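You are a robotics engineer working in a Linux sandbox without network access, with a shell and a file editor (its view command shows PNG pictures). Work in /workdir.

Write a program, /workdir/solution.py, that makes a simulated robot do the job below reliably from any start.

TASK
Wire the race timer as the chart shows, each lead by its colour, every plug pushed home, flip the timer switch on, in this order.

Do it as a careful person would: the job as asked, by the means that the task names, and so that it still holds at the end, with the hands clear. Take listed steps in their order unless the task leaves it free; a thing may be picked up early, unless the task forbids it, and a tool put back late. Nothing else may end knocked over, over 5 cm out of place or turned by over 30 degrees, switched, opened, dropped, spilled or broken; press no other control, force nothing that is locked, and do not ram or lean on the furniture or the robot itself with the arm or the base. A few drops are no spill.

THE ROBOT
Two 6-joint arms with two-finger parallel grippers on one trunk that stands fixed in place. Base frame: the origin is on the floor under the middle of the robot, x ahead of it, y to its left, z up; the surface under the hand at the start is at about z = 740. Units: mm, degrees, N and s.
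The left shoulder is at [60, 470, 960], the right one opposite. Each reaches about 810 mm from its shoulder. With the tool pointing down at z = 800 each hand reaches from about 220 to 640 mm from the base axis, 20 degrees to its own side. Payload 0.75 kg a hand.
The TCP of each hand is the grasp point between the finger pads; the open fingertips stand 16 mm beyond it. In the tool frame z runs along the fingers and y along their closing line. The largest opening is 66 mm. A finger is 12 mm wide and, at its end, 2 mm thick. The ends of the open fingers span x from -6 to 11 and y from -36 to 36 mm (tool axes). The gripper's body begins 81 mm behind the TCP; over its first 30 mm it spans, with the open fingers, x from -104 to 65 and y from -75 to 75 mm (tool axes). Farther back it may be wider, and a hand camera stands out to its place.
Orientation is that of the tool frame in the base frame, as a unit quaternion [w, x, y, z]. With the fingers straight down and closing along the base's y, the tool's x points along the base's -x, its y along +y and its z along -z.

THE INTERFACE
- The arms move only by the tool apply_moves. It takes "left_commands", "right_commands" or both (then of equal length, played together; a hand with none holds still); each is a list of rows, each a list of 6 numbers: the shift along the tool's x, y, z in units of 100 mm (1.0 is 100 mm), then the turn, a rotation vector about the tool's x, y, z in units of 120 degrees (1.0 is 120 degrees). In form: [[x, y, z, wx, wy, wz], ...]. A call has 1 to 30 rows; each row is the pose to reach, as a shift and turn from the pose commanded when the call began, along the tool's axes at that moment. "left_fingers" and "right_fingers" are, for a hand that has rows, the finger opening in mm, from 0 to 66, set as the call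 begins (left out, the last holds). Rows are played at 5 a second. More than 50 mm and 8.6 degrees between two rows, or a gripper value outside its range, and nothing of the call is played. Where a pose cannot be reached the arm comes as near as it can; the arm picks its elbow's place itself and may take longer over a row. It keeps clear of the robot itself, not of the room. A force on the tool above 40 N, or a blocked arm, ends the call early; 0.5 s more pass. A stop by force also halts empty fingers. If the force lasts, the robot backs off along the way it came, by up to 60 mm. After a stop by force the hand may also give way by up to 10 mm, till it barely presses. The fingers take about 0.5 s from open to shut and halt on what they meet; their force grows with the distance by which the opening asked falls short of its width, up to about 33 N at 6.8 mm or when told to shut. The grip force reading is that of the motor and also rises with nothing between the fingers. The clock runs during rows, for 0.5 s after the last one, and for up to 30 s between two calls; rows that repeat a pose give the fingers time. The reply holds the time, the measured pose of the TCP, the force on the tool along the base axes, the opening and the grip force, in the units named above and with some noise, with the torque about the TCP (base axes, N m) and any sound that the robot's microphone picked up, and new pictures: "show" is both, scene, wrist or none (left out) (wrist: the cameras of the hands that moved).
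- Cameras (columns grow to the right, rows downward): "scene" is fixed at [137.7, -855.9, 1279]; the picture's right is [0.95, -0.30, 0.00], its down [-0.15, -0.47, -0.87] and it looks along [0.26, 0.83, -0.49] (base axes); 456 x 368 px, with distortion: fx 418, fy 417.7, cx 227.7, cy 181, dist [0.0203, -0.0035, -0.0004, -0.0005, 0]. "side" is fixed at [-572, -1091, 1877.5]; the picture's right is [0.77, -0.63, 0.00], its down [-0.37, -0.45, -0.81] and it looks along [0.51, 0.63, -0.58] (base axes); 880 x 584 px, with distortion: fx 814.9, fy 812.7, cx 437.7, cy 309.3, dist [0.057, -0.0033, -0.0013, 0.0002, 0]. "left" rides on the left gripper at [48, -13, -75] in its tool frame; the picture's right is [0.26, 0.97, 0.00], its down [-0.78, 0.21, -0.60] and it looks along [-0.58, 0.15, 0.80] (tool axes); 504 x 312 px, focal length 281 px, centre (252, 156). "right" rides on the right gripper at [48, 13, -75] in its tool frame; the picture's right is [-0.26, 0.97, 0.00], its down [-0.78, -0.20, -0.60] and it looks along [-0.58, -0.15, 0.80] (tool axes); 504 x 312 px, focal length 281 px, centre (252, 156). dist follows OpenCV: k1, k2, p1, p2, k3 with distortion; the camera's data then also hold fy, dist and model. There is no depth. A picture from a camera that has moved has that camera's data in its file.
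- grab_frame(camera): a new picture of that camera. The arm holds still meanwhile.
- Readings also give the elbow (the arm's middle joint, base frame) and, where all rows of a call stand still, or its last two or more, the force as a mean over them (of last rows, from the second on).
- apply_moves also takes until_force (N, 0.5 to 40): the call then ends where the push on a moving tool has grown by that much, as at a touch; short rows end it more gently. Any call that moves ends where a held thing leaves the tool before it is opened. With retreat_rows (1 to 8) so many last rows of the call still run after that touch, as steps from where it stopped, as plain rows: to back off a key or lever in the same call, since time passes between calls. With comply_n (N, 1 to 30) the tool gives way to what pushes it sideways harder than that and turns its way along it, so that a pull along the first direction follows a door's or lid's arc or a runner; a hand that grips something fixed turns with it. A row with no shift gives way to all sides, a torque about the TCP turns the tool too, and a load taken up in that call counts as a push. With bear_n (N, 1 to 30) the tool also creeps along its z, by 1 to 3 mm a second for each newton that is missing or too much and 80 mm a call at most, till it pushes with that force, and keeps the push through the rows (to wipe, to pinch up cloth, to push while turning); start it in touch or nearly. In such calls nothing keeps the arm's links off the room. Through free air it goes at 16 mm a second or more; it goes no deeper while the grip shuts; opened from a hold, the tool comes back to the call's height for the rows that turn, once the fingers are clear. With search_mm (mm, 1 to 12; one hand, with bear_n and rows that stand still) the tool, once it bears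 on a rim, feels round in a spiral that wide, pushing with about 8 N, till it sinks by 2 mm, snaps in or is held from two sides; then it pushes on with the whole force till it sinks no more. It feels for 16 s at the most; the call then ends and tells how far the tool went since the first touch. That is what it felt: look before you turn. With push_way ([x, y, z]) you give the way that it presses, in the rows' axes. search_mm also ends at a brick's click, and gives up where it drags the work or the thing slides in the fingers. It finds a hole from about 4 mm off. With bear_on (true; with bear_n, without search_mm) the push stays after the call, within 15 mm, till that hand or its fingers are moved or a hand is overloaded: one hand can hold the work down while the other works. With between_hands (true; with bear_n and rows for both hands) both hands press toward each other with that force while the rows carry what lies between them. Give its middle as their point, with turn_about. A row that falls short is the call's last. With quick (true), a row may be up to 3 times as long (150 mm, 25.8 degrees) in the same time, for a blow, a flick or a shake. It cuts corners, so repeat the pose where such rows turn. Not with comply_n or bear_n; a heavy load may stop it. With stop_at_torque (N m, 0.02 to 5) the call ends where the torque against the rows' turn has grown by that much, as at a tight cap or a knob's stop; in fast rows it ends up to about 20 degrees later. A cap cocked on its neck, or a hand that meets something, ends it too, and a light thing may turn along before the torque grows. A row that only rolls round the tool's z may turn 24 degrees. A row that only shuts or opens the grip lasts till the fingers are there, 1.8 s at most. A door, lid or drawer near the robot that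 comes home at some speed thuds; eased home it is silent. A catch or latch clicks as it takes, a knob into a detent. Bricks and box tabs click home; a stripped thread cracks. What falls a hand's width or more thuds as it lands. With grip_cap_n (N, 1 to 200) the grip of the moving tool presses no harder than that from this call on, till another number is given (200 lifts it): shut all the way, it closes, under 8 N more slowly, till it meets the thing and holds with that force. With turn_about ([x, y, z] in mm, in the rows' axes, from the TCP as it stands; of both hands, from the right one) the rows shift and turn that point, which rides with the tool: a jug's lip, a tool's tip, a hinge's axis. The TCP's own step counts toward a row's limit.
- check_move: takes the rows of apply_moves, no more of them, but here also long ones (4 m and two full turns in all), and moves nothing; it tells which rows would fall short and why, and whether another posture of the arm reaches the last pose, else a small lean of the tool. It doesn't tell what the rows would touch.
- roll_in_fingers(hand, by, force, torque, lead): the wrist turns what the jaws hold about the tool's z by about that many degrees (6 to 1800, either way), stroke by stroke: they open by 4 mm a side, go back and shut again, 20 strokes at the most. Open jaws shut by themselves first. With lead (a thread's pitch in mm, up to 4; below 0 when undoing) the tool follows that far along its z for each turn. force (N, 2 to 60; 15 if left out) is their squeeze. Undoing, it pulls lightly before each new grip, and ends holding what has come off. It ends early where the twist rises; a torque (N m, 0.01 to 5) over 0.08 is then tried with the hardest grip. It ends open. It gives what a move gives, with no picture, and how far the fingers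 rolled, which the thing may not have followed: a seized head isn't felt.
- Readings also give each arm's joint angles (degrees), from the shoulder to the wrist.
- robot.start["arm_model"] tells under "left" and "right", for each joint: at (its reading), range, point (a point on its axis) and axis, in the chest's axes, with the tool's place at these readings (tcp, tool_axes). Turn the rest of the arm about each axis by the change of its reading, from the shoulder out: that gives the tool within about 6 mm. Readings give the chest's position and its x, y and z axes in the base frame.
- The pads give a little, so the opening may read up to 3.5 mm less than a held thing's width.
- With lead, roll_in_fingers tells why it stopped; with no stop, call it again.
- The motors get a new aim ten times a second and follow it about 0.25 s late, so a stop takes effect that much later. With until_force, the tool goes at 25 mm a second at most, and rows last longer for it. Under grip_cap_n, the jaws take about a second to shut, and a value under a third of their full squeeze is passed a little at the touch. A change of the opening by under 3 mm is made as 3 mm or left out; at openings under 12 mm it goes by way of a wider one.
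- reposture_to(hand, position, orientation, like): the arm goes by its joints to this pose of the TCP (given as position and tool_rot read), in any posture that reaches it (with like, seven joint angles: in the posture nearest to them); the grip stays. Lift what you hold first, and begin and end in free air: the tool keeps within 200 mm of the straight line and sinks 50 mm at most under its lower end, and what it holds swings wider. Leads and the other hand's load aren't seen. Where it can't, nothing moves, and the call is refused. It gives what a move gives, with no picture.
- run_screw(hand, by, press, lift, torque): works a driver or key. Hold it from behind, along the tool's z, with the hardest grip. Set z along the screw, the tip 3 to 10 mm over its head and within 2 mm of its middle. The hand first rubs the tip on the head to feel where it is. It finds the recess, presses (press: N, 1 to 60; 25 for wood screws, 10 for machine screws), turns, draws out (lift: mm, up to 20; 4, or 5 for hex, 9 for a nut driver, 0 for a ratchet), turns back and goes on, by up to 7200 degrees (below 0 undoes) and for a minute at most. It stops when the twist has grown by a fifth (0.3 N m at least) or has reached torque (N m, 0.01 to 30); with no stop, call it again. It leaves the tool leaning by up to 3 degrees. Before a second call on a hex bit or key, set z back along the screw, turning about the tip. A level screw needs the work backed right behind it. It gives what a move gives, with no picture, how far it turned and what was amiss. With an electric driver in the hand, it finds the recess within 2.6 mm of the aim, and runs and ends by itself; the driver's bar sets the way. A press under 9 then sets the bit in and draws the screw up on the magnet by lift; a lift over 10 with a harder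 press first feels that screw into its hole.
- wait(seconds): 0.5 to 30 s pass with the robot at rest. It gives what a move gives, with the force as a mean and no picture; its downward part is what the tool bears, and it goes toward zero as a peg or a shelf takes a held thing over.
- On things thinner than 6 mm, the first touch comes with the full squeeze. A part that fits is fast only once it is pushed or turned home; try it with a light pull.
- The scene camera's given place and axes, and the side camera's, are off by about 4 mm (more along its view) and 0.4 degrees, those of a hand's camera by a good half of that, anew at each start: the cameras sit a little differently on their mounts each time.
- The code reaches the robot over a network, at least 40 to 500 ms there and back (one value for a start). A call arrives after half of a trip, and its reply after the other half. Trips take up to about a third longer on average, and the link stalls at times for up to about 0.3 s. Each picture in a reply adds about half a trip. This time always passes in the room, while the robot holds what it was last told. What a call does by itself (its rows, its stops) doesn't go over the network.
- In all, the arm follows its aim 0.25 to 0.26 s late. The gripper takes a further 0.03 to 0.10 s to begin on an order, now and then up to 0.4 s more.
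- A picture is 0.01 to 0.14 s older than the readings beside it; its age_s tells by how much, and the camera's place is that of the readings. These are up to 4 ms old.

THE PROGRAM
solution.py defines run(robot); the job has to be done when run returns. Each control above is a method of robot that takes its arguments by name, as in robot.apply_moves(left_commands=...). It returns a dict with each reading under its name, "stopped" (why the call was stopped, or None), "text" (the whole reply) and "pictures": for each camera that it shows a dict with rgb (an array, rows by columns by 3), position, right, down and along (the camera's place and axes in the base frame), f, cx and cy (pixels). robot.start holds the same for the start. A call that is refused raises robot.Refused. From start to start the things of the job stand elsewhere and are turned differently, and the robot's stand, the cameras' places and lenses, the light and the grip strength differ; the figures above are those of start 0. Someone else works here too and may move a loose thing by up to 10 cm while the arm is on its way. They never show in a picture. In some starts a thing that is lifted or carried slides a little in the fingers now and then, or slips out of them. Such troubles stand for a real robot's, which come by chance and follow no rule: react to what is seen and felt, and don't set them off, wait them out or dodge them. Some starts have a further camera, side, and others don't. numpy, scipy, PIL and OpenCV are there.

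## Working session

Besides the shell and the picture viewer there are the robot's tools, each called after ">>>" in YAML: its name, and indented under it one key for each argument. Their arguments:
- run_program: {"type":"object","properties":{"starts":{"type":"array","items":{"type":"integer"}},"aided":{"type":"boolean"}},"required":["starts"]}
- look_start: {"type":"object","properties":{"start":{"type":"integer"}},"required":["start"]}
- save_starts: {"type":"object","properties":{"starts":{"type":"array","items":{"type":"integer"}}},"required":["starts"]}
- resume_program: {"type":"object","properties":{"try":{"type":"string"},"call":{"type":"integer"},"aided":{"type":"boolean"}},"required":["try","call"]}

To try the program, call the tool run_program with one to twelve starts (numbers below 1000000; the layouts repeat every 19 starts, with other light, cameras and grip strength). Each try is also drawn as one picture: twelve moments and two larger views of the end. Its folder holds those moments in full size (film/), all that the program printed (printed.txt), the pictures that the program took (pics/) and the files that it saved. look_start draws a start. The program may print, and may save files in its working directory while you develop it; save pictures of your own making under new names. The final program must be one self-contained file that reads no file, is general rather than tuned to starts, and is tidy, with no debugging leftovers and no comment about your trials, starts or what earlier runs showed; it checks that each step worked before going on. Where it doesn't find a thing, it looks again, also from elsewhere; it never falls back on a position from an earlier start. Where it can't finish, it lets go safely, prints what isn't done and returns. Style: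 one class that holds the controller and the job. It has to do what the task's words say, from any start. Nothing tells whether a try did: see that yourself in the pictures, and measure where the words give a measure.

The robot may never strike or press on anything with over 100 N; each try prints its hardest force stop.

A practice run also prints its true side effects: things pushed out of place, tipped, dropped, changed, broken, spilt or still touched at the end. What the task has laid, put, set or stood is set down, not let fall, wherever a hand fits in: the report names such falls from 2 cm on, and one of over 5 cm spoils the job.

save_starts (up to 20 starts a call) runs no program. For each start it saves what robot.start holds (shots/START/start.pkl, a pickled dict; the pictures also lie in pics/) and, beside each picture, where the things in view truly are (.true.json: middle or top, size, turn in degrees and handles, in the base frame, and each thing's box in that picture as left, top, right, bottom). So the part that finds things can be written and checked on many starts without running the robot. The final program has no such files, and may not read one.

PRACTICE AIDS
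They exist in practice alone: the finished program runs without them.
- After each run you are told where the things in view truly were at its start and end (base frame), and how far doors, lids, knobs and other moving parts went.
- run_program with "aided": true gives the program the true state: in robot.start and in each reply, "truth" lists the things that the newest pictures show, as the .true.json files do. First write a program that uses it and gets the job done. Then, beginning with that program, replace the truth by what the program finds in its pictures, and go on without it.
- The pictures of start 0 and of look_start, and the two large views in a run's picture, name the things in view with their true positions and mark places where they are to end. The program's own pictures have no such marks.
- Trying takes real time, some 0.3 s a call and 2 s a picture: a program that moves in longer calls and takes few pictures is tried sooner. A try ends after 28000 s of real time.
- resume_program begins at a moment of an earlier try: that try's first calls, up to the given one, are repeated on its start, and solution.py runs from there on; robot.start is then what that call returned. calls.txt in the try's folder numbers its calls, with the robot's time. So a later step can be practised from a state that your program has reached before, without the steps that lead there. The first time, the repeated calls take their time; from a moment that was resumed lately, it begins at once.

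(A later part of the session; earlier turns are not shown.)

>>> run_program:
  starts: [0]
  aided: true

```text
start 0: the program ran to its end; ended at 50 s after 26 calls; force stops 0; side effects: none; picture: runs/002_start0/film.png
truly, at the start (base frame, mm): red lead middle [330.0, 180.0, 743.0]; red plug middle [296.0, 392.0, 746.0], turned 9.0 degrees; red plug middle [363.0, -31.0, 746.0], turned -171.0 degrees; black lead middle [333.0, -224.0, 743.0]; black plug middle [285.0, -96.0, 746.0], turned 20.0 degrees; black plug middle [381.0, -352.0, 746.0], turned -160.0 degrees; grey lead middle [387.0, 379.0, 743.0]; grey plug middle [346.0, 509.0, 746.0], turned 18.0 degrees; grey plug middle [428.0, 249.0, 746.0], turned -162.0 degrees; blue lead middle [413.0, -219.0, 743.0]; blue plug middle [422.0, -5.0, 746.0], turned -2.0 degrees; blue plug middle [405.0, -433.0, 746.0], turned 179.0 degrees; yellow lead middle [398.0, -71.0, 743.0]; yellow plug middle [409.0, 128.0, 746.0], turned -2.0 degrees; yellow plug middle [366.0, -265.0, 746.0], turned 164.0 degrees; timer switch middle [528.0, -12.0, 816.0], slid to 0.0 (shut 0.0, open 15.0)
truly, at the end (base frame, mm): red lead middle [330.0, 180.0, 743.0]; red plug middle [296.0, 392.0, 746.0], turned 9.0 degrees; red plug middle [363.0, -31.0, 746.0], turned -171.0 degrees; black lead middle [333.0, -224.0, 743.0]; black plug middle [285.0, -96.0, 746.0], turned 20.0 degrees; black plug middle [381.0, -352.0, 746.0], turned -160.0 degrees; grey lead middle [387.0, 379.0, 743.0]; grey plug middle [346.0, 509.0, 746.0], turned 18.0 degrees; grey plug middle [428.0, 249.0, 746.0], turned -162.0 degrees; blue lead middle [413.0, -219.0, 743.0]; blue plug middle [422.0, -5.0, 746.0],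 turned -2.0 degrees; blue plug middle [405.0, -433.0, 746.0], turned 179.0 degrees; yellow lead middle [398.0, -71.0, 743.0]; yellow plug middle [409.0, 128.0, 746.0], turned -2.0 degrees; yellow plug middle [366.0, -265.0, 746.0], turned 164.0 degrees; timer switch middle [528.0, -12.0, 816.0], slid to 0.0 (shut 0.0, open 15.0)
truly, parts that move: timer switch slides from 0 (shut) to 15 (open) mm: 0 at the start, 0 to 0 on the way, 0 at the end
t_gripper_width: 66.1
left_grip_force: 0.1
left_joint angles: [44.4, -17.3, 0.0, 132.3, -17.3, 51.9, 53.5]
left_elbow: [36.8, 492.9, 1264.0]
right_position: [330.2, -19.5, 900.7]
right_tool_rot: [0.259, 0.0, 0.966, 0.001]
right_force: [0.5, 1.7, -3.6]
right_mean force: [1.17, 2.53, -2.51]
right_ft_torque: [0.08, 0.0, 0.06]
right_gripper_width: 66.1
right_grip_force: 0.0
right_joint angles: [69.3, 30.6, 0.0, 81.8, -32.4, 60.4, 83.8]
right_elbow: [131.9, -278.9, 1188.1]
right joints allow a turn about the tool's z of: [90.0, -260.0]
chest position: [0.2, -0.2, 960.0]
chest axes: [[1.0, 0.0, 0.0], [0.0, 1.0, 0.0], [0.0, 0.0, 1.0]]
right t 22.2 real 2.7 err [1.5 3.9 5.7] [ 1.6 -0.4 -0.1] None [3.3, 3.2, -0.5] [44.5, -17.5, 0.0, 131.3, -16.7, 51.6, 53.5]
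left t 24.0 real 1.5 err [0.5 1.6 2.1] [ 0.5 -0.5  0.4] None [-3.5, 2.6, 0.7] [57.9, 4.0, 0.0, 123.2, -39.3, 43.3, 85.1]
left t 25.2 real 2.0 err [-0.1 -1.4  0.4] [-0.2  0.1 -0.1] None [-2.4, 2.8, 0.7] [57.8, 4.1, 0.0, 123.1, -38.5, 42.3, 84.3]
left t 27.1 real 1.6 err [ 4.4 -7.4  3.2] [-0.7 -0.9 -0.4] None [0.8, -1.5, 1.9] [46.5, 14.4, 0.0, 132.5, -86.5, 27.8, 124.5]
left t 28.3 real 1.5 err [-1.5  0.9 -3.3] [0.1 0.5 0. ] None [0.5, -2.6, -1.4] [46.1, 14.4, 0.0, 133.7, -85.7, 27.4, 123.9]
left t 30.4 real 1.7 err [-0.8  5.9 -0.6] [0.3 0.3 0.1] None [-2.5, 4.0, 2.0] [59.7, 27.5, 0.0, 108.5, -61.0, 39.4, 107.2]
left t 31.6 real 1.8 err [1.  0.7 0.2] [0.4 0.1 0.4] None [-1.9, 4.2, 1.1] [60.0, 28.2, 0.0, 107.0, -60.3, 40.1, 106.6]
left t 35.4 real 3.1 err [-2.8 -3.1 -3.6] [-0.3  0.4 -0.4] None [-1.6, 0.3, -0.5] [25.5, 15.3, 0.0, 121.8, 28.7, 32.5, -69.9]
left t 36.6 real 1.7 err [-1.1 -0.5 -3. ] [-0.   0.5 -0.2] None [-0.7, 0.8, -1.5] [25.1, 15.3, 0.0, 121.5, 28.0, 32.8, -69.3]
left t 38.1 real 1.5 err [ 2.8 -0.7  6.5] [-0.2 -0.7  0. ] None [-3.5, 1.3, 1.5] [22.9, 23.4, 0.0, 116.1, 30.6, 30.1, -74.5]
left t 39.3 real 1.5 err [2.2 0.1 1. ] [ 0.1 -0.2  0.5] None [-2.2, 0.8, 2.5] [22.9, 24.1, 0.0, 116.1, 30.7, 29.7, -74.3]
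left t 43.6 real 3.9 err [ 1.5 -0.6 -3.1] [-0.3  0.2  0.1] None [4.2, -0.5, -1.5] [18.2, -0.8, 0.0, 137.2, -10.1, 36.2, 46.0]
left t 44.8 real 1.8 err [ 0.2  0.4 -0.4] [-0.2  0.1  0.2] None [3.1, -0.9, -1.5] [18.2, -1.5, 0.0, 137.3, -10.1, 36.8, 46.0]
left t 48.9 real 3.3 err [-2.6 -2.1  1.6] [-0.2 -0.2 -0.8] None [-4.0, -0.8, 0.8] [2.8, 13.8, 0.0, 132.1, -14.9, 38.3, 122.0]
left t 50.1 real 1.9 err [ 0.2 -0.5  0.2] [ 0.  -0.1  0. ] None [-3.2, 0.1, 1.2] [2.5, 14.6, 0.0, 131.4, -15.1, 38.4, 122.8]
```

```bash
cd /workdir; ls runs/002_start0 runs/002_start0/pics | head -60; head -32 runs/002_start0/printed.txt | cut -c1-220; head -5 runs/002_start0/calls.txt | cut -c1-200
cat > tmp/mont.py <<'E'
import sys, numpy as np
from PIL import Image, ImageDraw
def mont(files,out,cols=3,scale=1):
    ims=[Image.open(f).convert('RGB') for f in files]
    ims=[i.resize((int(i.width*scale),int(i.height*scale)),Image.LANCZOS) for i in ims]
    W=max(i.width for i in ims);H=max(i.height for i in ims)
    rows=(len(ims)+cols-1)//cols
    c=Image.new('RGB',(W*cols,H*rows))
    for j,(im,f) in enumerate(zip(ims,files)):
        ImageDraw.Draw(im).text((3,3),f.split('/')[-1],fill=(255,0,255))
        c.paste(im,((j%cols)*W,(j//cols)*H))
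    c.save(out)
if __name__=='__main__':
    mont(sys.argv[4:],sys.argv[1],int(sys.argv[2]),float(sys.argv[3]))
E
python3 tmp/mont.py tmp/m.png 3 1 $(ls runs/002_start0/pics/*.png | grep -v 000_)
```

```text
runs/002_start0:
calls.txt
film
film.png
log.pkl
pics
printed.txt
solution.py

runs/002_start0/pics:
000_left.json
000_left.png
000_right.json
000_right.png
000_scene.json
000_scene.png
000_side.json
000_side.png
004_right.json
004_right.png
006_right.json
006_right.png
009_right.json
009_right.png
011_right.json
011_right.png
014_right.json
014_right.png
018_left.json
018_left.png
020_left.json
020_left.png
023_left.json
023_left.png
025_left.json
025_left.png
028_left.json
028_left.png
031_left.json
031_left.png
034_left.json
034_left.png
/workdir/runs/002_start0 True ['Refused', 'start']
left t 2.2 real 1.9 err [-0.7  1.6 -0.5] [-0.1  0.3 -0. ] None [2.8, -2.5, 0.7] [44.3, -17.1, 0.0, 132.1, -17.3, 52.0, 53.4]
clock: 2.2
left_position: [299.3, 301.6, 949.5]
left_tool_rot: [0.171, 0.0, 0.985, -0.001]
left_force: [2.8, -2.5, 0.7]
left_mean force: [2.67, -2.0, 0.23]
left_ft_torque: [0.06, 0.09, 0.01]
left_gripper_width: 66.1
left_grip_force: 0.1
left_joint angles: [44.3, -17.1, 0.0, 132.1, -17.3, 52.0, 53.4]
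left_elbow: [38.0, 492.1, 1264.0]
right_position: [269.2, -104.3, 1083.1]
right_tool_rot: [-0.003, -0.002, 1.0, -0.007]
right_force: [-0.6, -1.1, -1.2]
right_mean force: [-0.92, -1.26, -0.98]
right_ft_torque: [0.06, -0.06, -0.02]
right_gripper_width: 66.1
right_grip_force: 0.2
right_joint angles: [60.2, 13.5, 0.0, 67.9, 0.0, 99.5, 60.0]
right_elbow: [122.9, -358.9, 1238.2]
left joints allow a turn about the tool's z of: [230.0, -120.0]
chest position: [0.2, -0.2, 960.0]
chest axes: [[1.0, 0.0, 0.0], [0.0, 1.0, 0.0], [0.0, 0.0, 1.0]]
right t 5.1 real 3.2 err [-0.2  4.2  0.5] [ 0.7 -0.   0.2] None [1.6, 2.3, 1.1] [52.6, -2.5, 0.0, 131.5, -39.3, 38.0, 81.3]
right t 6.3 real 2.0 err [ 1.   0.1 -0.6] [ 0.2 -0.  -0.3] None [1.4, 2.1, 1.0] [52.1, -2.5, 0.0, 131.7, -39.6, 38.2, 81.4]
right t 8.2 real 1.5 err [-2.1 -3.8  3.1] [-0.3 -0.1 -0.1] None [-1.5, -1.3, 1.8] [47.4, 14.0, 0.0, 132.7, -82.8, 28.8, 121.6]
right t 9.4 real 1.6 err [-1.3 -1.1 -1.7] [-0.2  0.4  0.2] None [-2.6, -2.6, 1.6] [47.3, 14.9, 0.0, 132.3, -83.3, 28.1, 121.9]
right t 11.5 real 1.8 err [ 0.2 -0.6 -0.6] [0.  0.1 0. ] None [-1.3, -2.4, 1.0] [59.2, 26.9, 0.0, 109.7, -62.3, 38.4, 108.1]
right t 12.7 real 1.9 err [ 0.4 -0.4 -0.4] [0.  0.1 0. ] None [-1.0, -3.0, 1.5] [59.2, 26.9, 0.0, 109.6, -62.3, 38.5, 108.2]
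right t 14.6 real 1.7 err [ 1.  -1.4 -0.4] [-0.2 -0.2 -0.1] None [-1.7, -3.9, 0.8] [65.8, 41.1, 0.0, 82.3, -50.1, 50.3, 96.8]
right t 15.9 real 1.6 err [ 1.1 -0.8 -0.6] [-0.5 -0.1  0.1] None [-1.0, -2.8, 1.2] [65.8, 41.3, 0.0, 81.9, -49.8, 50.6, 96.3]
1 2.2 s apply_moves
2 5.1 s apply_moves
3 6.3 s apply_moves
4 8.2 s apply_moves
5 9.4 s apply_moves
```

View /workdir/tmp/m.png

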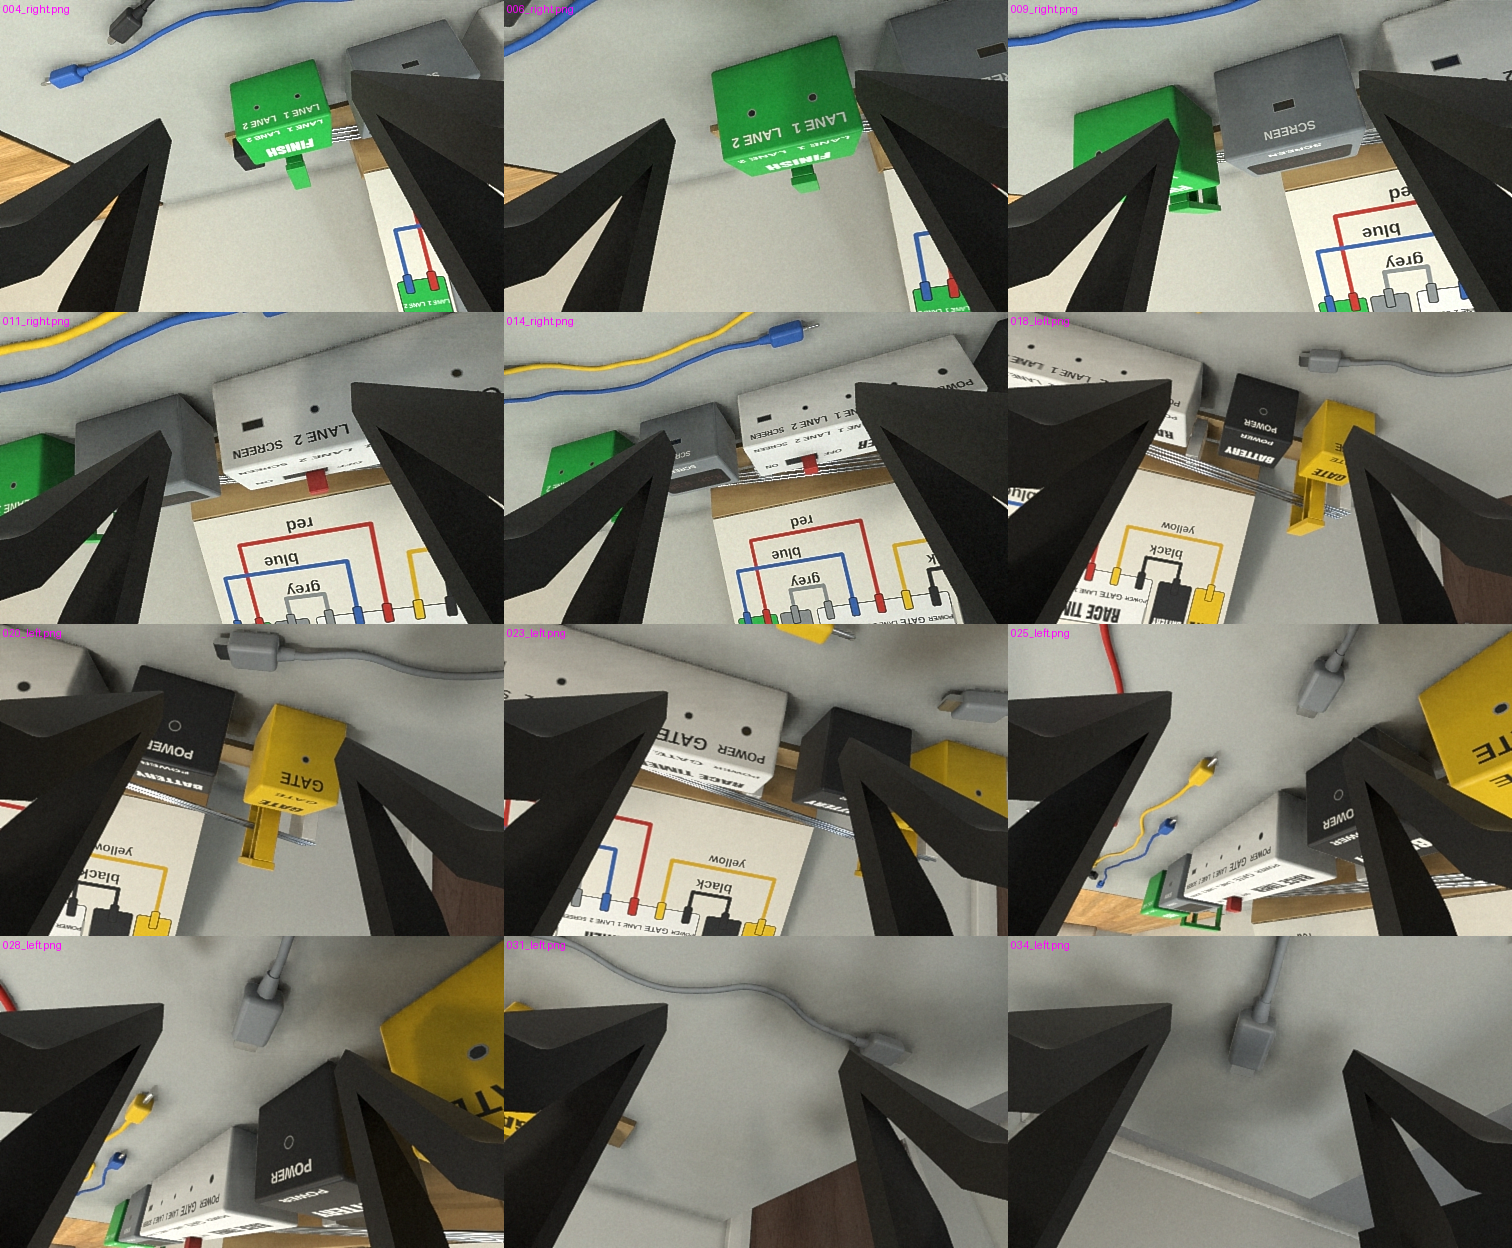

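```bash
cd /workdir; cat > tmp/crop.py <<'E'
import sys
from PIL import Image, ImageDraw
def crops(items,out,cols=3,half=(50,40),z=5,gain=1):
    W,H=2*half[0]*z,2*half[1]*z
    c=Image.new('RGB',(W*cols,H*((len(items)+cols-1)//cols)))
    for j,(f,x,y) in enumerate(items):
        im=Image.open(f).convert('RGB').crop((x-half[0],y-half[1],x+half[0],y+half[1])).resize((W,H),Image.BICUBIC).point(lambda v:min(255,int(v*gain)))
        ImageDraw.Draw(im).text((3,3),f.split('/')[-1],fill=(255,0,255))
        c.paste(im,((j%cols)*W,(j//cols)*H))
    c.save(out)
E
python3 -c "
import sys; sys.path.insert(0,'tmp')
from crop import crops
d='runs/002_start0/pics/'
crops([(d+'009_right.png',275,105),(d+'011_right.png',280,105),(d+'020_left.png',250,35),(d+'028_left.png',258,75),(d+'014_right.png',285,35),(d+'028_left.png',455,115)],'tmp/z.png',gain=1.3)
"
```

```text
(no output)
```

View /workdir/tmp/z.png

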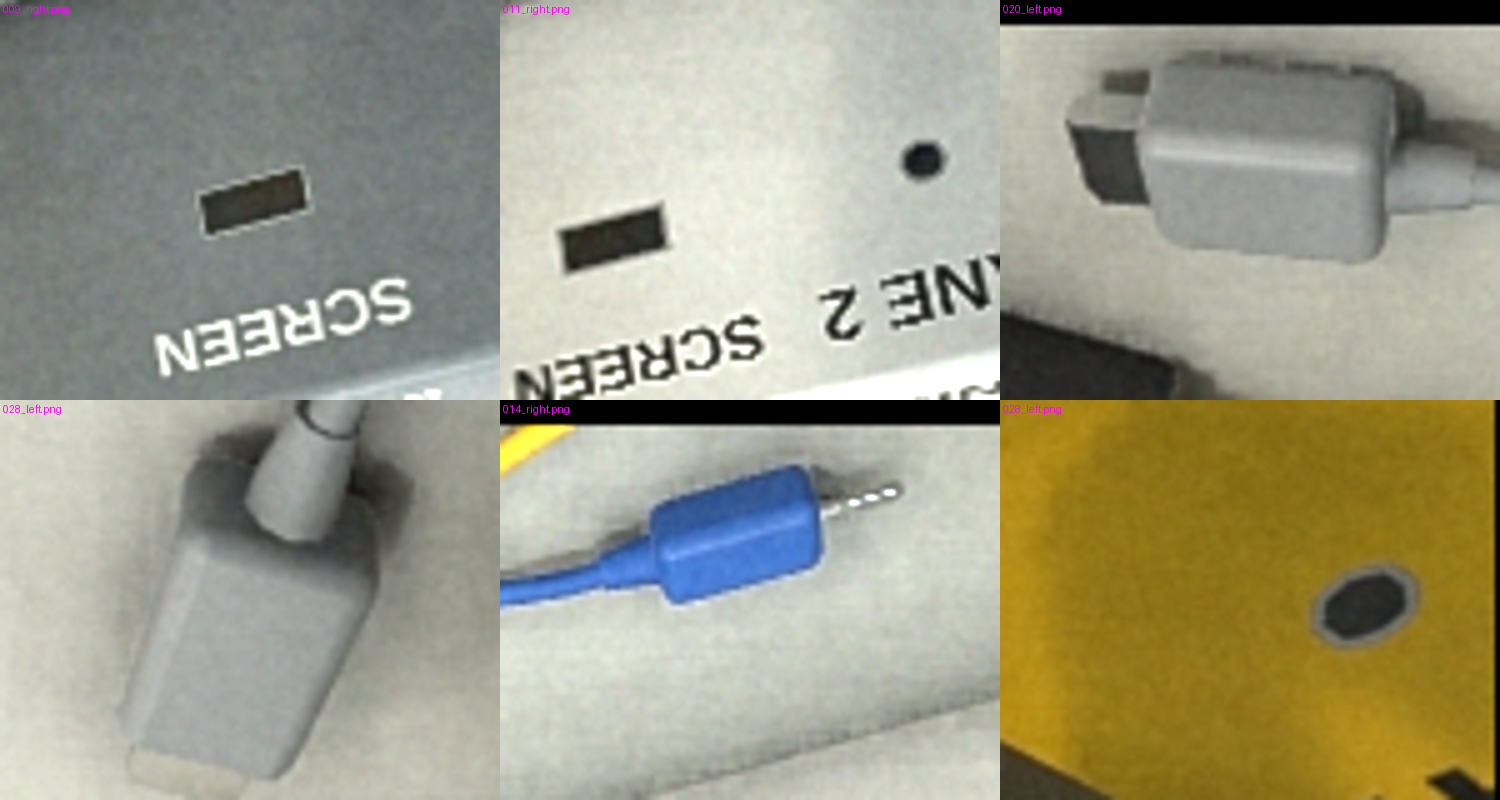

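```bash
cd /workdir; cat > tmp/geo.py <<'E'
import numpy as np, pickle, cv2
from scipy.spatial.transform import Rotation as Rot
def camR(c): return np.array([c['right'],c['down'],c['along']],float)
def K(c): return np.array([[c['f'],0,c['cx']],[0,c.get('fy',c['f']),c['cy']],[0,0,1.]])
def proj(c,P):
    P=np.asarray(P,float); sh=P.shape[:-1]
    q=(P.reshape(-1,3)-c['position'])@camR(c).T
    x,y=q[:,0]/q[:,2],q[:,1]/q[:,2]
    if 'dist' in c:
        k1,k2,p1,p2,k3=c['dist']; r=x*x+y*y; g=1+k1*r+k2*r*r+k3*r**3
        x,y=x*g+2*p1*x*y+p2*(r+2*x*x),y*g+p1*(r+2*y*y)+2*p2*x*y
    return np.stack([c['f']*x+c['cx'],c.get('fy',c['f'])*y+c['cy']],-1).reshape(sh+(2,))
def ray(c,uv):
    p=cv2.undistortPoints(np.array(uv,float).reshape(-1,1,2),K(c),np.array(c.get('dist',np.zeros(5)),float)).reshape(-1,2)
    return np.c_[p,np.ones(len(p))]@camR(c)
def hit(c,uv,ax,v):
    r=ray(c,uv); return c['position']+r*((v-c['position'][ax])/r[:,ax])[:,None]
def start(i): return pickle.load(open(f'/workdir/shots/{i}/start.pkl','rb'))
E
cat > tmp/a.py <<'E'
import sys; sys.path.insert(0,'tmp')
from geo import *
np.set_printoptions(precision=1,suppress=True)
c=start(0)['pictures']['side']
z=lambda p:(np.array(p)/4+[400,110]-0.5)
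b=hit(c,z([(767,1118),(643,1035),(858,1050),(600,1003),(490,935),(180,712),(112,668),(80,645),(22,605),(218,755)]),2,740);print(b)
x=b[:,0][[0,1,3,4,5,6]].mean()
print(x,hit(c,z([(655,945),(767,1030),(678,1005),(736,1043),(545,912),(490,843),(242,710),(286,740),(331,770),(218,665),(46,577),(22,525),(112,585)]),0,x))
# top view rectification
from PIL import Image
out=[]
for i in (4,16,17):
  c=start(i)['pictures']['scene']
  ys,xs=np.meshgrid(np.arange(380,-380,-0.5),np.arange(660,470,-0.5))
  uv=proj(c,np.stack([xs,ys,0*xs+806],-1)).astype(np.float32)
  im=cv2.remap(c['rgb'],uv[...,0],uv[...,1],cv2.INTER_CUBIC)
  for y in range(-350,400,50): cv2.putText(im,str(y),(int((380-y)*2),12),0,0.4,(255,0,255)); cv2.line(im,(int((380-y)*2),0),(int((380-y)*2),25),(255,0,255))
  for x in range(500,660,50): cv2.putText(im,str(x),(0,int((660-x)*2)),0,0.4,(255,0,255)); cv2.line(im,(0,int((660-x)*2)),(40,int((660-x)*2)),(255,0,255))
  out.append(im)
Image.fromarray(np.vstack(out)).save('tmp/z.png')
E
python3 tmp/a.py
```

```text
[[ 497.5 -290.8  740. ]
 [ 496.7 -202.3  740. ]
 [ 577.1 -284.   740. ]
 [ 498.3 -168.3  740. ]
 [ 493.9  -86.3  740. ]
 [ 501.8  197.9  740. ]
 [ 500.1  263.5  740. ]
 [ 501.   297.4  740. ]
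 [ 501.3  359.1  740. ]
 [ 489.9  147.2  740. ]]
498.0517771351277 [[ 498.1 -202.4  801.6]
 [ 498.1 -282.4  794.5]
 [ 498.1 -222.6  773.2]
 [ 498.1 -263.9  773.6]
 [ 498.1 -122.4  776. ]
 [ 498.1  -77.1  797.6]
 [ 498.1  135.1  776. ]
 [ 498.1   94.8  775.6]
 [ 498.1   54.7  775.6]
 [ 498.1  157.9  796.9]
 [ 498.1  328.   777.7]
 [ 498.1  352.2  805.1]
 [ 498.1  260.2  804.4]]
```

View /workdir/tmp/z.png

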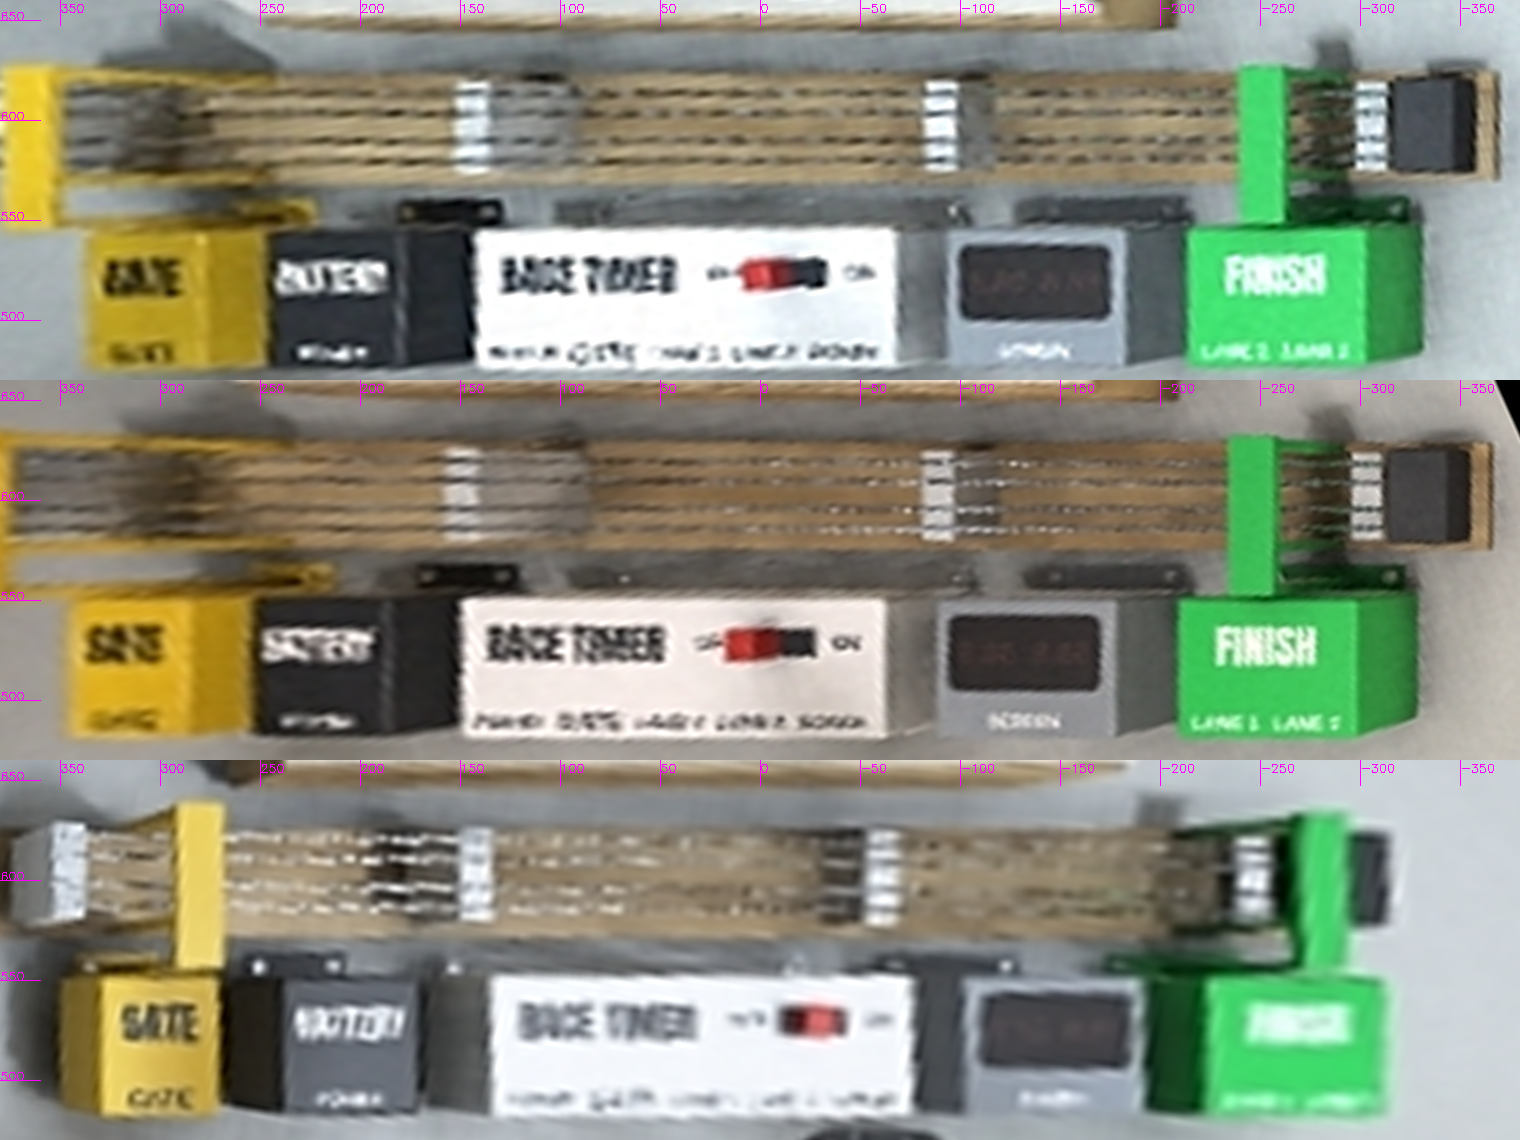

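```bash
cd /workdir; cat > tmp/a.py <<'E'
import sys; sys.path.insert(0,'tmp')
from geo import *
from PIL import Image
L=pickle.load(open('runs/002_start0/log.pkl','rb'))
boxes=[(305,60),(210,60),(35,210),(-140,90),(-255,90)]
socks=[305,210,115,75,35,-5,-45,-140,-235,-275]
out=[]
for k in (1,3,4,5,6,7):
    r=L[k]; c=list(r['pictures'].values())[0]
    im=c['rgb'].copy()
    for y,w in boxes:
        P=np.array([[480,y-w/2,740],[480,y+w/2,740],[480,y+w/2,806],[480,y-w/2,806],[480,y-w/2,740]])
        if ((P-c['position'])@c['along']).min()<20: continue
        cv2.polylines(im,[np.round(proj(c,P)*16).astype(np.int32)],False,(255,0,255),1,cv2.LINE_AA,4)
    for y in socks:
        u=proj(c,[480,y,776]); cv2.circle(im,tuple(np.round(u).astype(int)),2,(255,0,255),1)
    out.append(im)
Image.fromarray(np.vstack([np.hstack(out[:3]),np.hstack(out[3:])])).save('tmp/z.png')
print(L[1]['truth'][:2])
E
python3 tmp/a.py
```

```text
[{'name': 'red lead', 'centre': [330.0, 180.0, 743.0], 'corners': [[299.0, 369.0, 746.0], [360.0, -8.0, 746.0], [360.0, -8.0, 746.0], [299.0, 369.0, 746.0]], 'top_z': 746.0}, {'name': 'red plug', 'centre': [296.0, 392.0, 746.0], 'size': [13.0, 13.0, 50.0], 'yaw': 9.0, 'tilt': 90, 'foot_top_z': [740.0, 753.0]}]
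```

View /workdir/tmp/z.png

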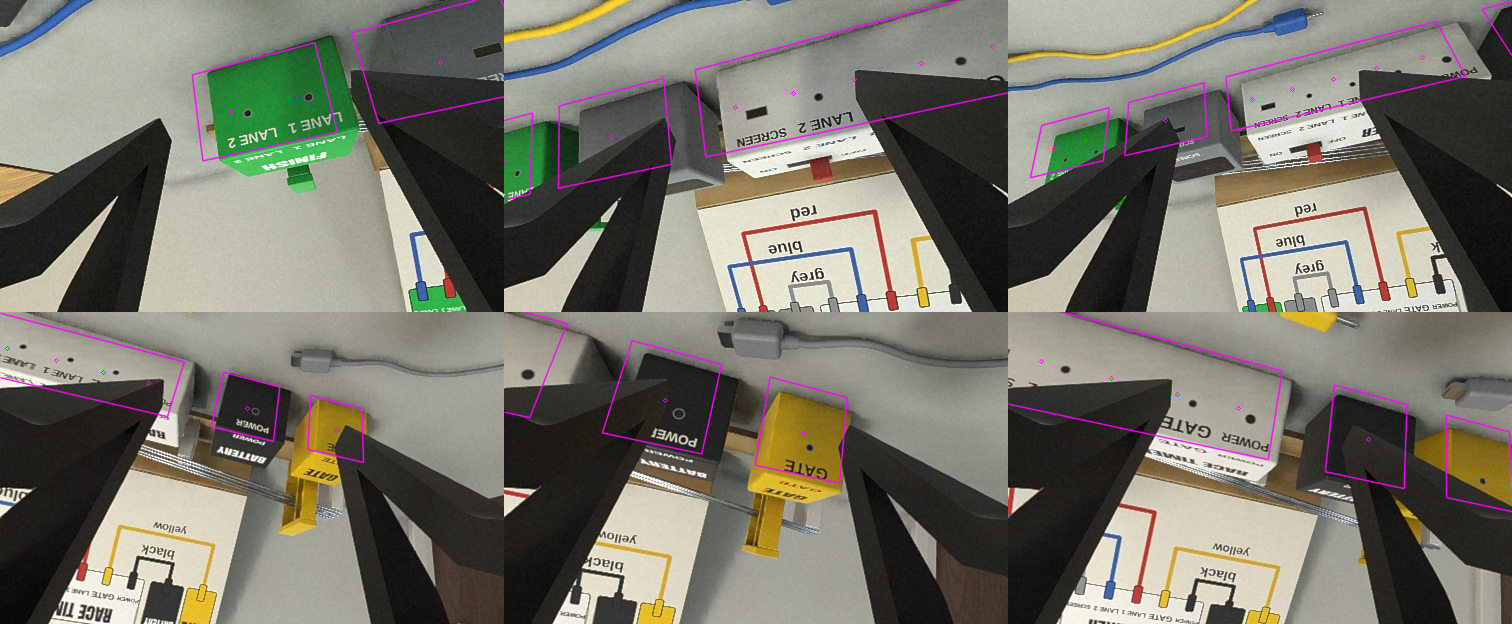

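```bash
cd /workdir; cat > tmp/dev.py <<'E'
import numpy as np, pickle, os, time
from scipy.spatial.transform import Rotation as Rot
def Rq(q): return Rot.from_quat([q[1],q[2],q[3],q[0]]).as_matrix()
def tool(heading, tilt, roll=0):
    R0=np.diag([-1.,1,-1])
    return Rot.from_euler('ZXY',[heading,roll,-tilt],degrees=True).as_matrix()@R0
class C:
    def __init__(s,robot):
        s.r=robot; s.last=robot.start; s.log=[]; s.verbose=True
    def pose(s,h): return np.array(s.last[h+'_position']),Rq(s.last[h+'_tool_rot'])
    def rows(s,h,p,R,step=30,n=None):
        p0,R0=s.pose(h)
        d=R0.T@(np.array(p)-p0); w=Rot.from_matrix(R0.T@R).as_rotvec(degrees=True)
        n=n or int(max(1,np.ceil(np.linalg.norm(d)/step),np.ceil(np.linalg.norm(w)/7)))
        return [list(d*(i+1)/n/100)+list(w*(i+1)/n/120) for i in range(n)]
    def go(s,h,p,R,show='none',step=30,**k):
        rows=s.rows(h,p,R,step); rows+=[rows[-1]]*2
        s.last=s.r.apply_moves(**{h+'_commands':rows},show=show,**k)
        p1,R1=s.pose(h)
        if s.verbose: print(h,'t',s.last['clock'],'err',np.round(p1-p,1),np.round(Rot.from_matrix(R1@R.T).as_rotvec(degrees=True),1),s.last['stopped'],s.last[h+'_force'])
        if show!='none': s.log.append(s.last)
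    def go2(s,pl,Rl,pr,Rr,show='none',**k):
        n=max(len(s.rows('left',pl,Rl)),len(s.rows('right',pr,Rr)))
        a=s.rows('left',pl,Rl,n=n); b=s.rows('right',pr,Rr,n=n)
        s.last=s.r.apply_moves(left_commands=a+[a[-1]]*2,right_commands=b+[b[-1]]*2,show=show,**k)
        if s.last['stopped']: print(s.last['stopped'])
        if show!='none': s.log.append(s.last)
    def save(s): pickle.dump([s.r.start]+s.log,open('log.pkl','wb'))
E
cat > solution.py <<'E'
import sys; sys.path.insert(0,'/workdir/tmp')
from dev import *
def run(robot):
    c=C(robot); c.verbose=False
    sw=[t for t in robot.start['truth'] if 'switch' in t['name']][0]['centre']
    fx,fy=sw[0]-48,sw[1]+12
    rng=np.random.default_rng(int(robot.start['left_position'][0]*10))
    c.go2([300,330,930],tool(0,20),[300,-330,930],tool(0,20),'wrist',left_fingers=12,right_fingers=12)
    for h,sg,ys in (('left',1,(60,300)),('right',-1,(-280,10))):
        for i in range(20):
            y=rng.uniform(*ys)+fy; hd=rng.uniform(-45,45) if i%2 else rng.uniform(-8,8); t=rng.uniform(15,42); d=rng.uniform(60,170)
            if sg*y<100: hd=-sg*abs(hd)
            R=tool(hd,t)
            look=R@np.array([-0.4,0,0.92])
            p=np.array([fx,y,790])-look*d; p[2]=max(p[2],815)
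            c.go(h,p,R,'wrist')
        c.go(h,[300,sg*330,930],tool(0,20),'wrist',**{h+'_fingers':30})
    c.save()
E
```

```text
(no output)
```

>>> run_program:
  starts: [0,1,7]
  aided: true

```text
start 0: the program ran to its end; ended at 93 s after 43 calls; force stops 0; side effects: none; picture: runs/003_start0/film.png
truly, at the start (base frame, mm): red lead middle [330.0, 180.0, 743.0]; red plug middle [296.0, 392.0, 746.0], turned 9.0 degrees; red plug middle [363.0, -31.0, 746.0], turned -171.0 degrees; black lead middle [333.0, -224.0, 743.0]; black plug middle [285.0, -96.0, 746.0], turned 20.0 degrees; black plug middle [381.0, -352.0, 746.0], turned -160.0 degrees; grey lead middle [387.0, 379.0, 743.0]; grey plug middle [346.0, 509.0, 746.0], turned 18.0 degrees; grey plug middle [428.0, 249.0, 746.0], turned -162.0 degrees; blue lead middle [413.0, -219.0, 743.0]; blue plug middle [422.0, -5.0, 746.0], turned -2.0 degrees; blue plug middle [405.0, -433.0, 746.0], turned 179.0 degrees; yellow lead middle [398.0, -71.0, 743.0]; yellow plug middle [409.0, 128.0, 746.0], turned -2.0 degrees; yellow plug middle [366.0, -265.0, 746.0], turned 164.0 degrees; timer switch middle [528.0, -12.0, 816.0], slid to 0.0 (shut 0.0, open 15.0)
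truly, at the end (base frame, mm): red lead middle [330.0, 180.0, 743.0]; red plug middle [296.0, 392.0, 746.0], turned 9.0 degrees; red plug middle [363.0, -31.0, 746.0], turned -171.0 degrees; black lead middle [333.0, -224.0, 743.0]; black plug middle [285.0, -96.0, 746.0], turned 20.0 degrees; black plug middle [381.0, -352.0, 746.0], turned -160.0 degrees; grey lead middle [387.0, 379.0, 743.0]; grey plug middle [346.0, 509.0, 746.0], turned 18.0 degrees; grey plug middle [428.0, 249.0, 746.0], turned -162.0 degrees; blue lead middle [413.0, -219.0, 743.0]; blue plug middle [422.0, -5.0, 746.0], turned -2.0 degrees; blue plug middle [405.0, -433.0, 746.0], turned 179.0 degrees; yellow lead middle [398.0, -71.0, 743.0]; yellow plug middle [409.0, 128.0, 746.0], turned -2.0 degrees; yellow plug middle [366.0, -265.0, 746.0], turned 164.0 degrees; timer switch middle [528.0, -12.0, 816.0], slid to 0.0 (shut 0.0, open 15.0)
truly, parts that move: timer switch slides from 0 (shut) to 15 (open) mm: 0 at the start, 0 to 0 on the way, 0 at the end

start 1: the program ran to its end; ended at 90 s after 43 calls; force stops 0; side effects: none; picture: runs/003_start1/film.png
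truly, at the start (base frame, mm): red lead middle [385.0, 140.0, 743.0]; red plug middle [346.0, 351.0, 746.0], turned 10.0 degrees; red plug middle [424.0, -70.0, 746.0], turned -170.0 degrees; black lead middle [347.0, -184.0, 745.0]; black plug middle [378.0, -50.0, 746.0], turned -18.0 degrees; black plug middle [339.0, -319.0, 746.0], turned -179.0 degrees; grey lead middle [513.0, 275.0, 743.0]; grey plug middle [546.0, 408.0, 746.0], turned -14.0 degrees; grey plug middle [480.0, 143.0, 746.0], turned 166.0 degrees; blue lead middle [347.0, -200.0, 743.0]; blue plug middle [286.0, 4.0, 746.0], turned 20.0 degrees; blue plug middle [398.0, -408.0, 746.0], turned -165.0 degrees; yellow lead middle [475.0, 86.0, 743.0]; yellow plug middle [460.0, 284.0, 746.0], turned 4.0 degrees; yellow plug middle [490.0, -113.0, 746.0], turned -176.0 degrees; timer switch middle [578.0, -62.0, 816.0], slid to 0.0 (shut 0.0, open 15.0)
truly, at the end (base frame, mm): red lead middle [385.0, 140.0, 743.0]; red plug middle [346.0, 351.0, 746.0], turned 10.0 degrees; red plug middle [424.0, -70.0, 746.0], turned -170.0 degrees; black lead middle [347.0, -184.0, 745.0]; black plug middle [378.0, -50.0, 746.0], turned -18.0 degrees; black plug middle [339.0, -319.0, 746.0], turned -179.0 degrees; grey lead middle [513.0, 275.0, 743.0]; grey plug middle [546.0, 408.0, 746.0], turned -14.0 degrees; grey plug middle [480.0, 143.0, 746.0], turned 166.0 degrees; blue lead middle [347.0, -200.0, 743.0]; blue plug middle [286.0, 4.0, 746.0], turned 20.0 degrees; blue plug middle [398.0, -408.0, 746.0], turned -165.0 degrees; yellow lead middle [475.0, 86.0, 743.0]; yellow plug middle [460.0, 284.0, 746.0], turned 4.0 degrees; yellow plug middle [490.0, -113.0, 746.0], turned -176.0 degrees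; timer switch middle [578.0, -62.0, 816.0], slid to 0.0 (shut 0.0, open 15.0)
truly, parts that move: timer switch slides from 0 (shut) to 15 (open) mm: 0 at the start, 0 to 0 on the way, 0 at the end

start 7: the program ran to its end; ended at 116 s after 43 calls; force stops 0; side effects: none; picture: runs/003_start7/film.png
truly, at the start (base frame, mm): red lead middle [314.0, 231.0, 743.0]; red plug middle [345.0, 443.0, 746.0], turned -8.0 degrees; red plug middle [284.0, 20.0, 746.0], turned 172.0 degrees; black lead middle [332.0, -295.0, 743.0]; black plug middle [297.0, -163.0, 746.0], turned 15.0 degrees; black plug middle [366.0, -428.0, 746.0], turned -165.0 degrees; grey lead middle [450.0, 118.0, 743.0]; grey plug middle [457.0, 254.0, 746.0], turned -3.0 degrees; grey plug middle [443.0, -19.0, 746.0], turned 177.0 degrees; blue lead middle [423.0, -169.0, 743.0]; blue plug middle [413.0, 45.0, 746.0], turned 2.0 degrees; blue plug middle [428.0, -383.0, 746.0], turned -178.0 degrees; yellow lead middle [383.0, 7.0, 743.0]; yellow plug middle [357.0, 204.0, 746.0], turned 8.0 degrees; yellow plug middle [408.0, -191.0, 746.0], turned -174.0 degrees; timer switch middle [528.0, -112.0, 816.0], slid to 0.0 (shut 0.0, open 15.0)
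truly, at the end (base frame, mm): red lead middle [314.0, 231.0, 743.0]; red plug middle [345.0, 443.0, 746.0], turned -8.0 degrees; red plug middle [284.0, 20.0, 746.0], turned 172.0 degrees; black lead middle [332.0, -295.0, 743.0]; black plug middle [297.0, -163.0, 746.0], turned 15.0 degrees; black plug middle [366.0, -428.0, 746.0], turned -165.0 degrees; grey lead middle [450.0, 118.0, 743.0]; grey plug middle [457.0, 254.0, 746.0], turned -3.0 degrees; grey plug middle [443.0, -19.0, 746.0], turned 177.0 degrees; blue lead middle [423.0, -169.0, 743.0]; blue plug middle [413.0, 45.0, 746.0], turned 2.0 degrees; blue plug middle [428.0, -383.0, 746.0], turned -178.0 degrees; yellow lead middle [383.0, 7.0, 743.0]; yellow plug middle [357.0, 204.0, 746.0], turned 8.0 degrees; yellow plug middle [408.0, -191.0, 746.0], turned -174.0 degrees; timer switch middle [528.0, -112.0, 816.0], slid to 0.0 (shut 0.0, open 15.0)
truly, parts that move: timer switch slides from 0 (shut) to 15 (open) mm: 0 at the start, 0 to 0 on the way, 0 at the end
```

```bash
cd /workdir; cat > tmp/a.py <<'E'
import sys; sys.path.insert(0,'tmp')
from geo import *
from PIL import Image
out=[]
for s,ks in ((1,(3,8,26)),(7,(5,12,30))):
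  L=pickle.load(open(f'runs/003_start{s}/log.pkl','rb'))
  for k in ks: out.append(list(L[k]['pictures'].values())[0]['rgb']); print(L[k]['left_gripper_width'],L[k]['right_gripper_width'])
Image.fromarray(np.vstack([np.hstack(out[:3]),np.hstack(out[3:])])).save('tmp/z.png')
E
python3 tmp/a.py
```

```text
11.5 11.5
11.5 11.5
29.5 11.5
12.0 12.2
12.0 12.2
29.9 12.2
```

View /workdir/tmp/z.png

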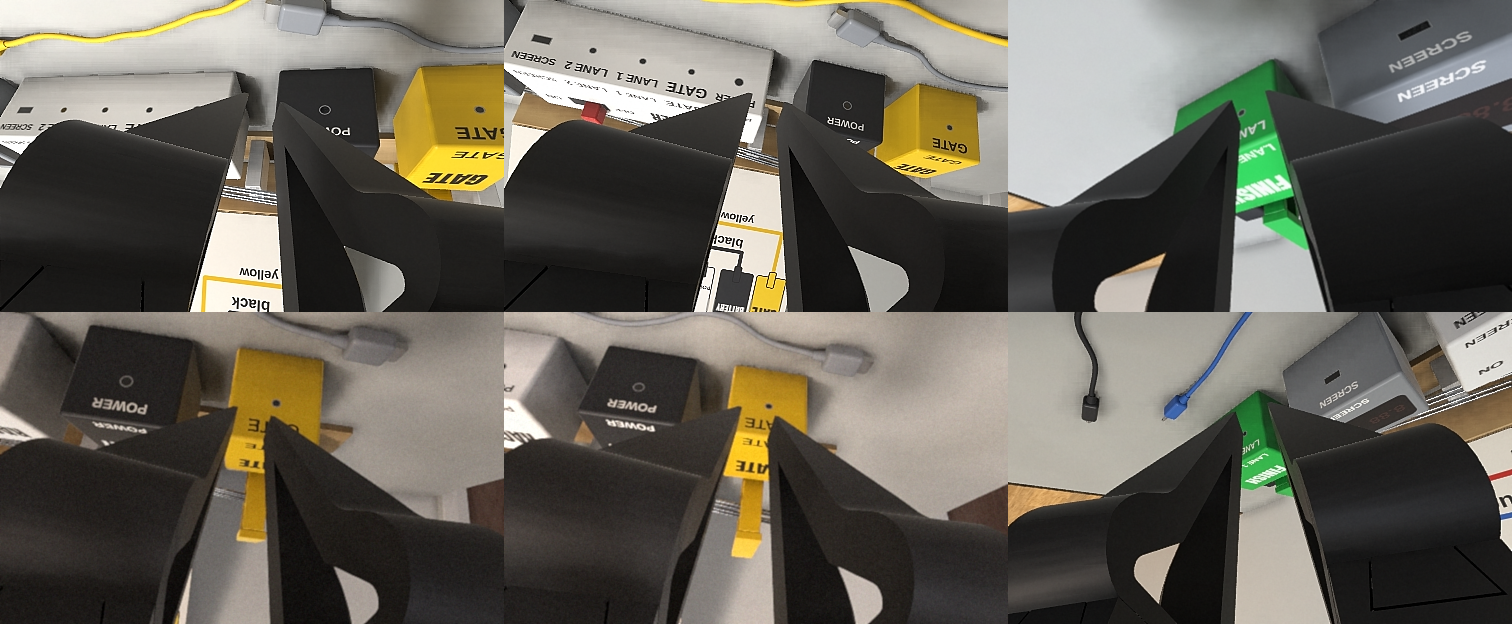

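```bash
cd /workdir; cat > tmp/a.py <<'E'
import sys; sys.path.insert(0,'tmp')
from geo import *
from PIL import Image
L=pickle.load(open('runs/003_start0/log.pkl','rb')); L2=pickle.load(open('runs/002_start0/log.pkl','rb'))
def mx(L,h,w): 
    a=[r['pictures'][h]['rgb'] for r in L if h in r['pictures'] and abs(r[h+'_gripper_width']-w)<2]
    return np.percentile(np.array(a),80,axis=0).astype(np.uint8)
out=[]
for im in (mx(L,'left',12),mx(L,'left',30),mx(L2,'left',66),mx(L,'right',12)):
    im=cv2.resize((255*(im/255.)**0.6).astype(np.uint8),None,fx=1.5,fy=1.5,interpolation=cv2.INTER_CUBIC)
    for x in range(0,504,50): cv2.line(im,(int(x*1.5),0),(int(x*1.5),468),(255,0,255)); cv2.putText(im,str(x),(int(x*1.5)+2,10),0,0.4,(255,0,0))
    for y in range(0,312,50): cv2.line(im,(0,int(y*1.5)),(756,int(y*1.5)),(255,0,255)); cv2.putText(im,str(y),(2,int(y*1.5)+12),0,0.4,(255,0,0))
    out.append(im)
Image.fromarray(np.vstack([np.hstack(out[:2]),np.hstack(out[2:])])).save('tmp/z.png')
from dev import Rq
for h in ('left','right'):
    a=[]
    for r in L:
        if h in r['pictures']:
            c=r['pictures'][h]; R=Rq(r[h+'_tool_rot']); a.append(np.r_[R.T@(c['position']-r[h+'_position']),(camR(c)@R).ravel()])
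    print(h,np.round(np.mean(a,0),4))
E
python3 tmp/a.py
```

```text
left [ 4.72575e+01 -1.30522e+01 -7.47203e+01  2.55500e-01  9.66800e-01
 -8.00000e-04 -7.75500e-01  2.04400e-01 -5.97400e-01 -5.77400e-01
  1.53200e-01  8.01900e-01]
right [ 4.77757e+01  1.28460e+01 -7.54871e+01 -2.56500e-01  9.66600e-01
 -1.00000e-03 -7.75300e-01 -2.06300e-01 -5.96900e-01 -5.77200e-01
 -1.52300e-01  8.02300e-01]
```

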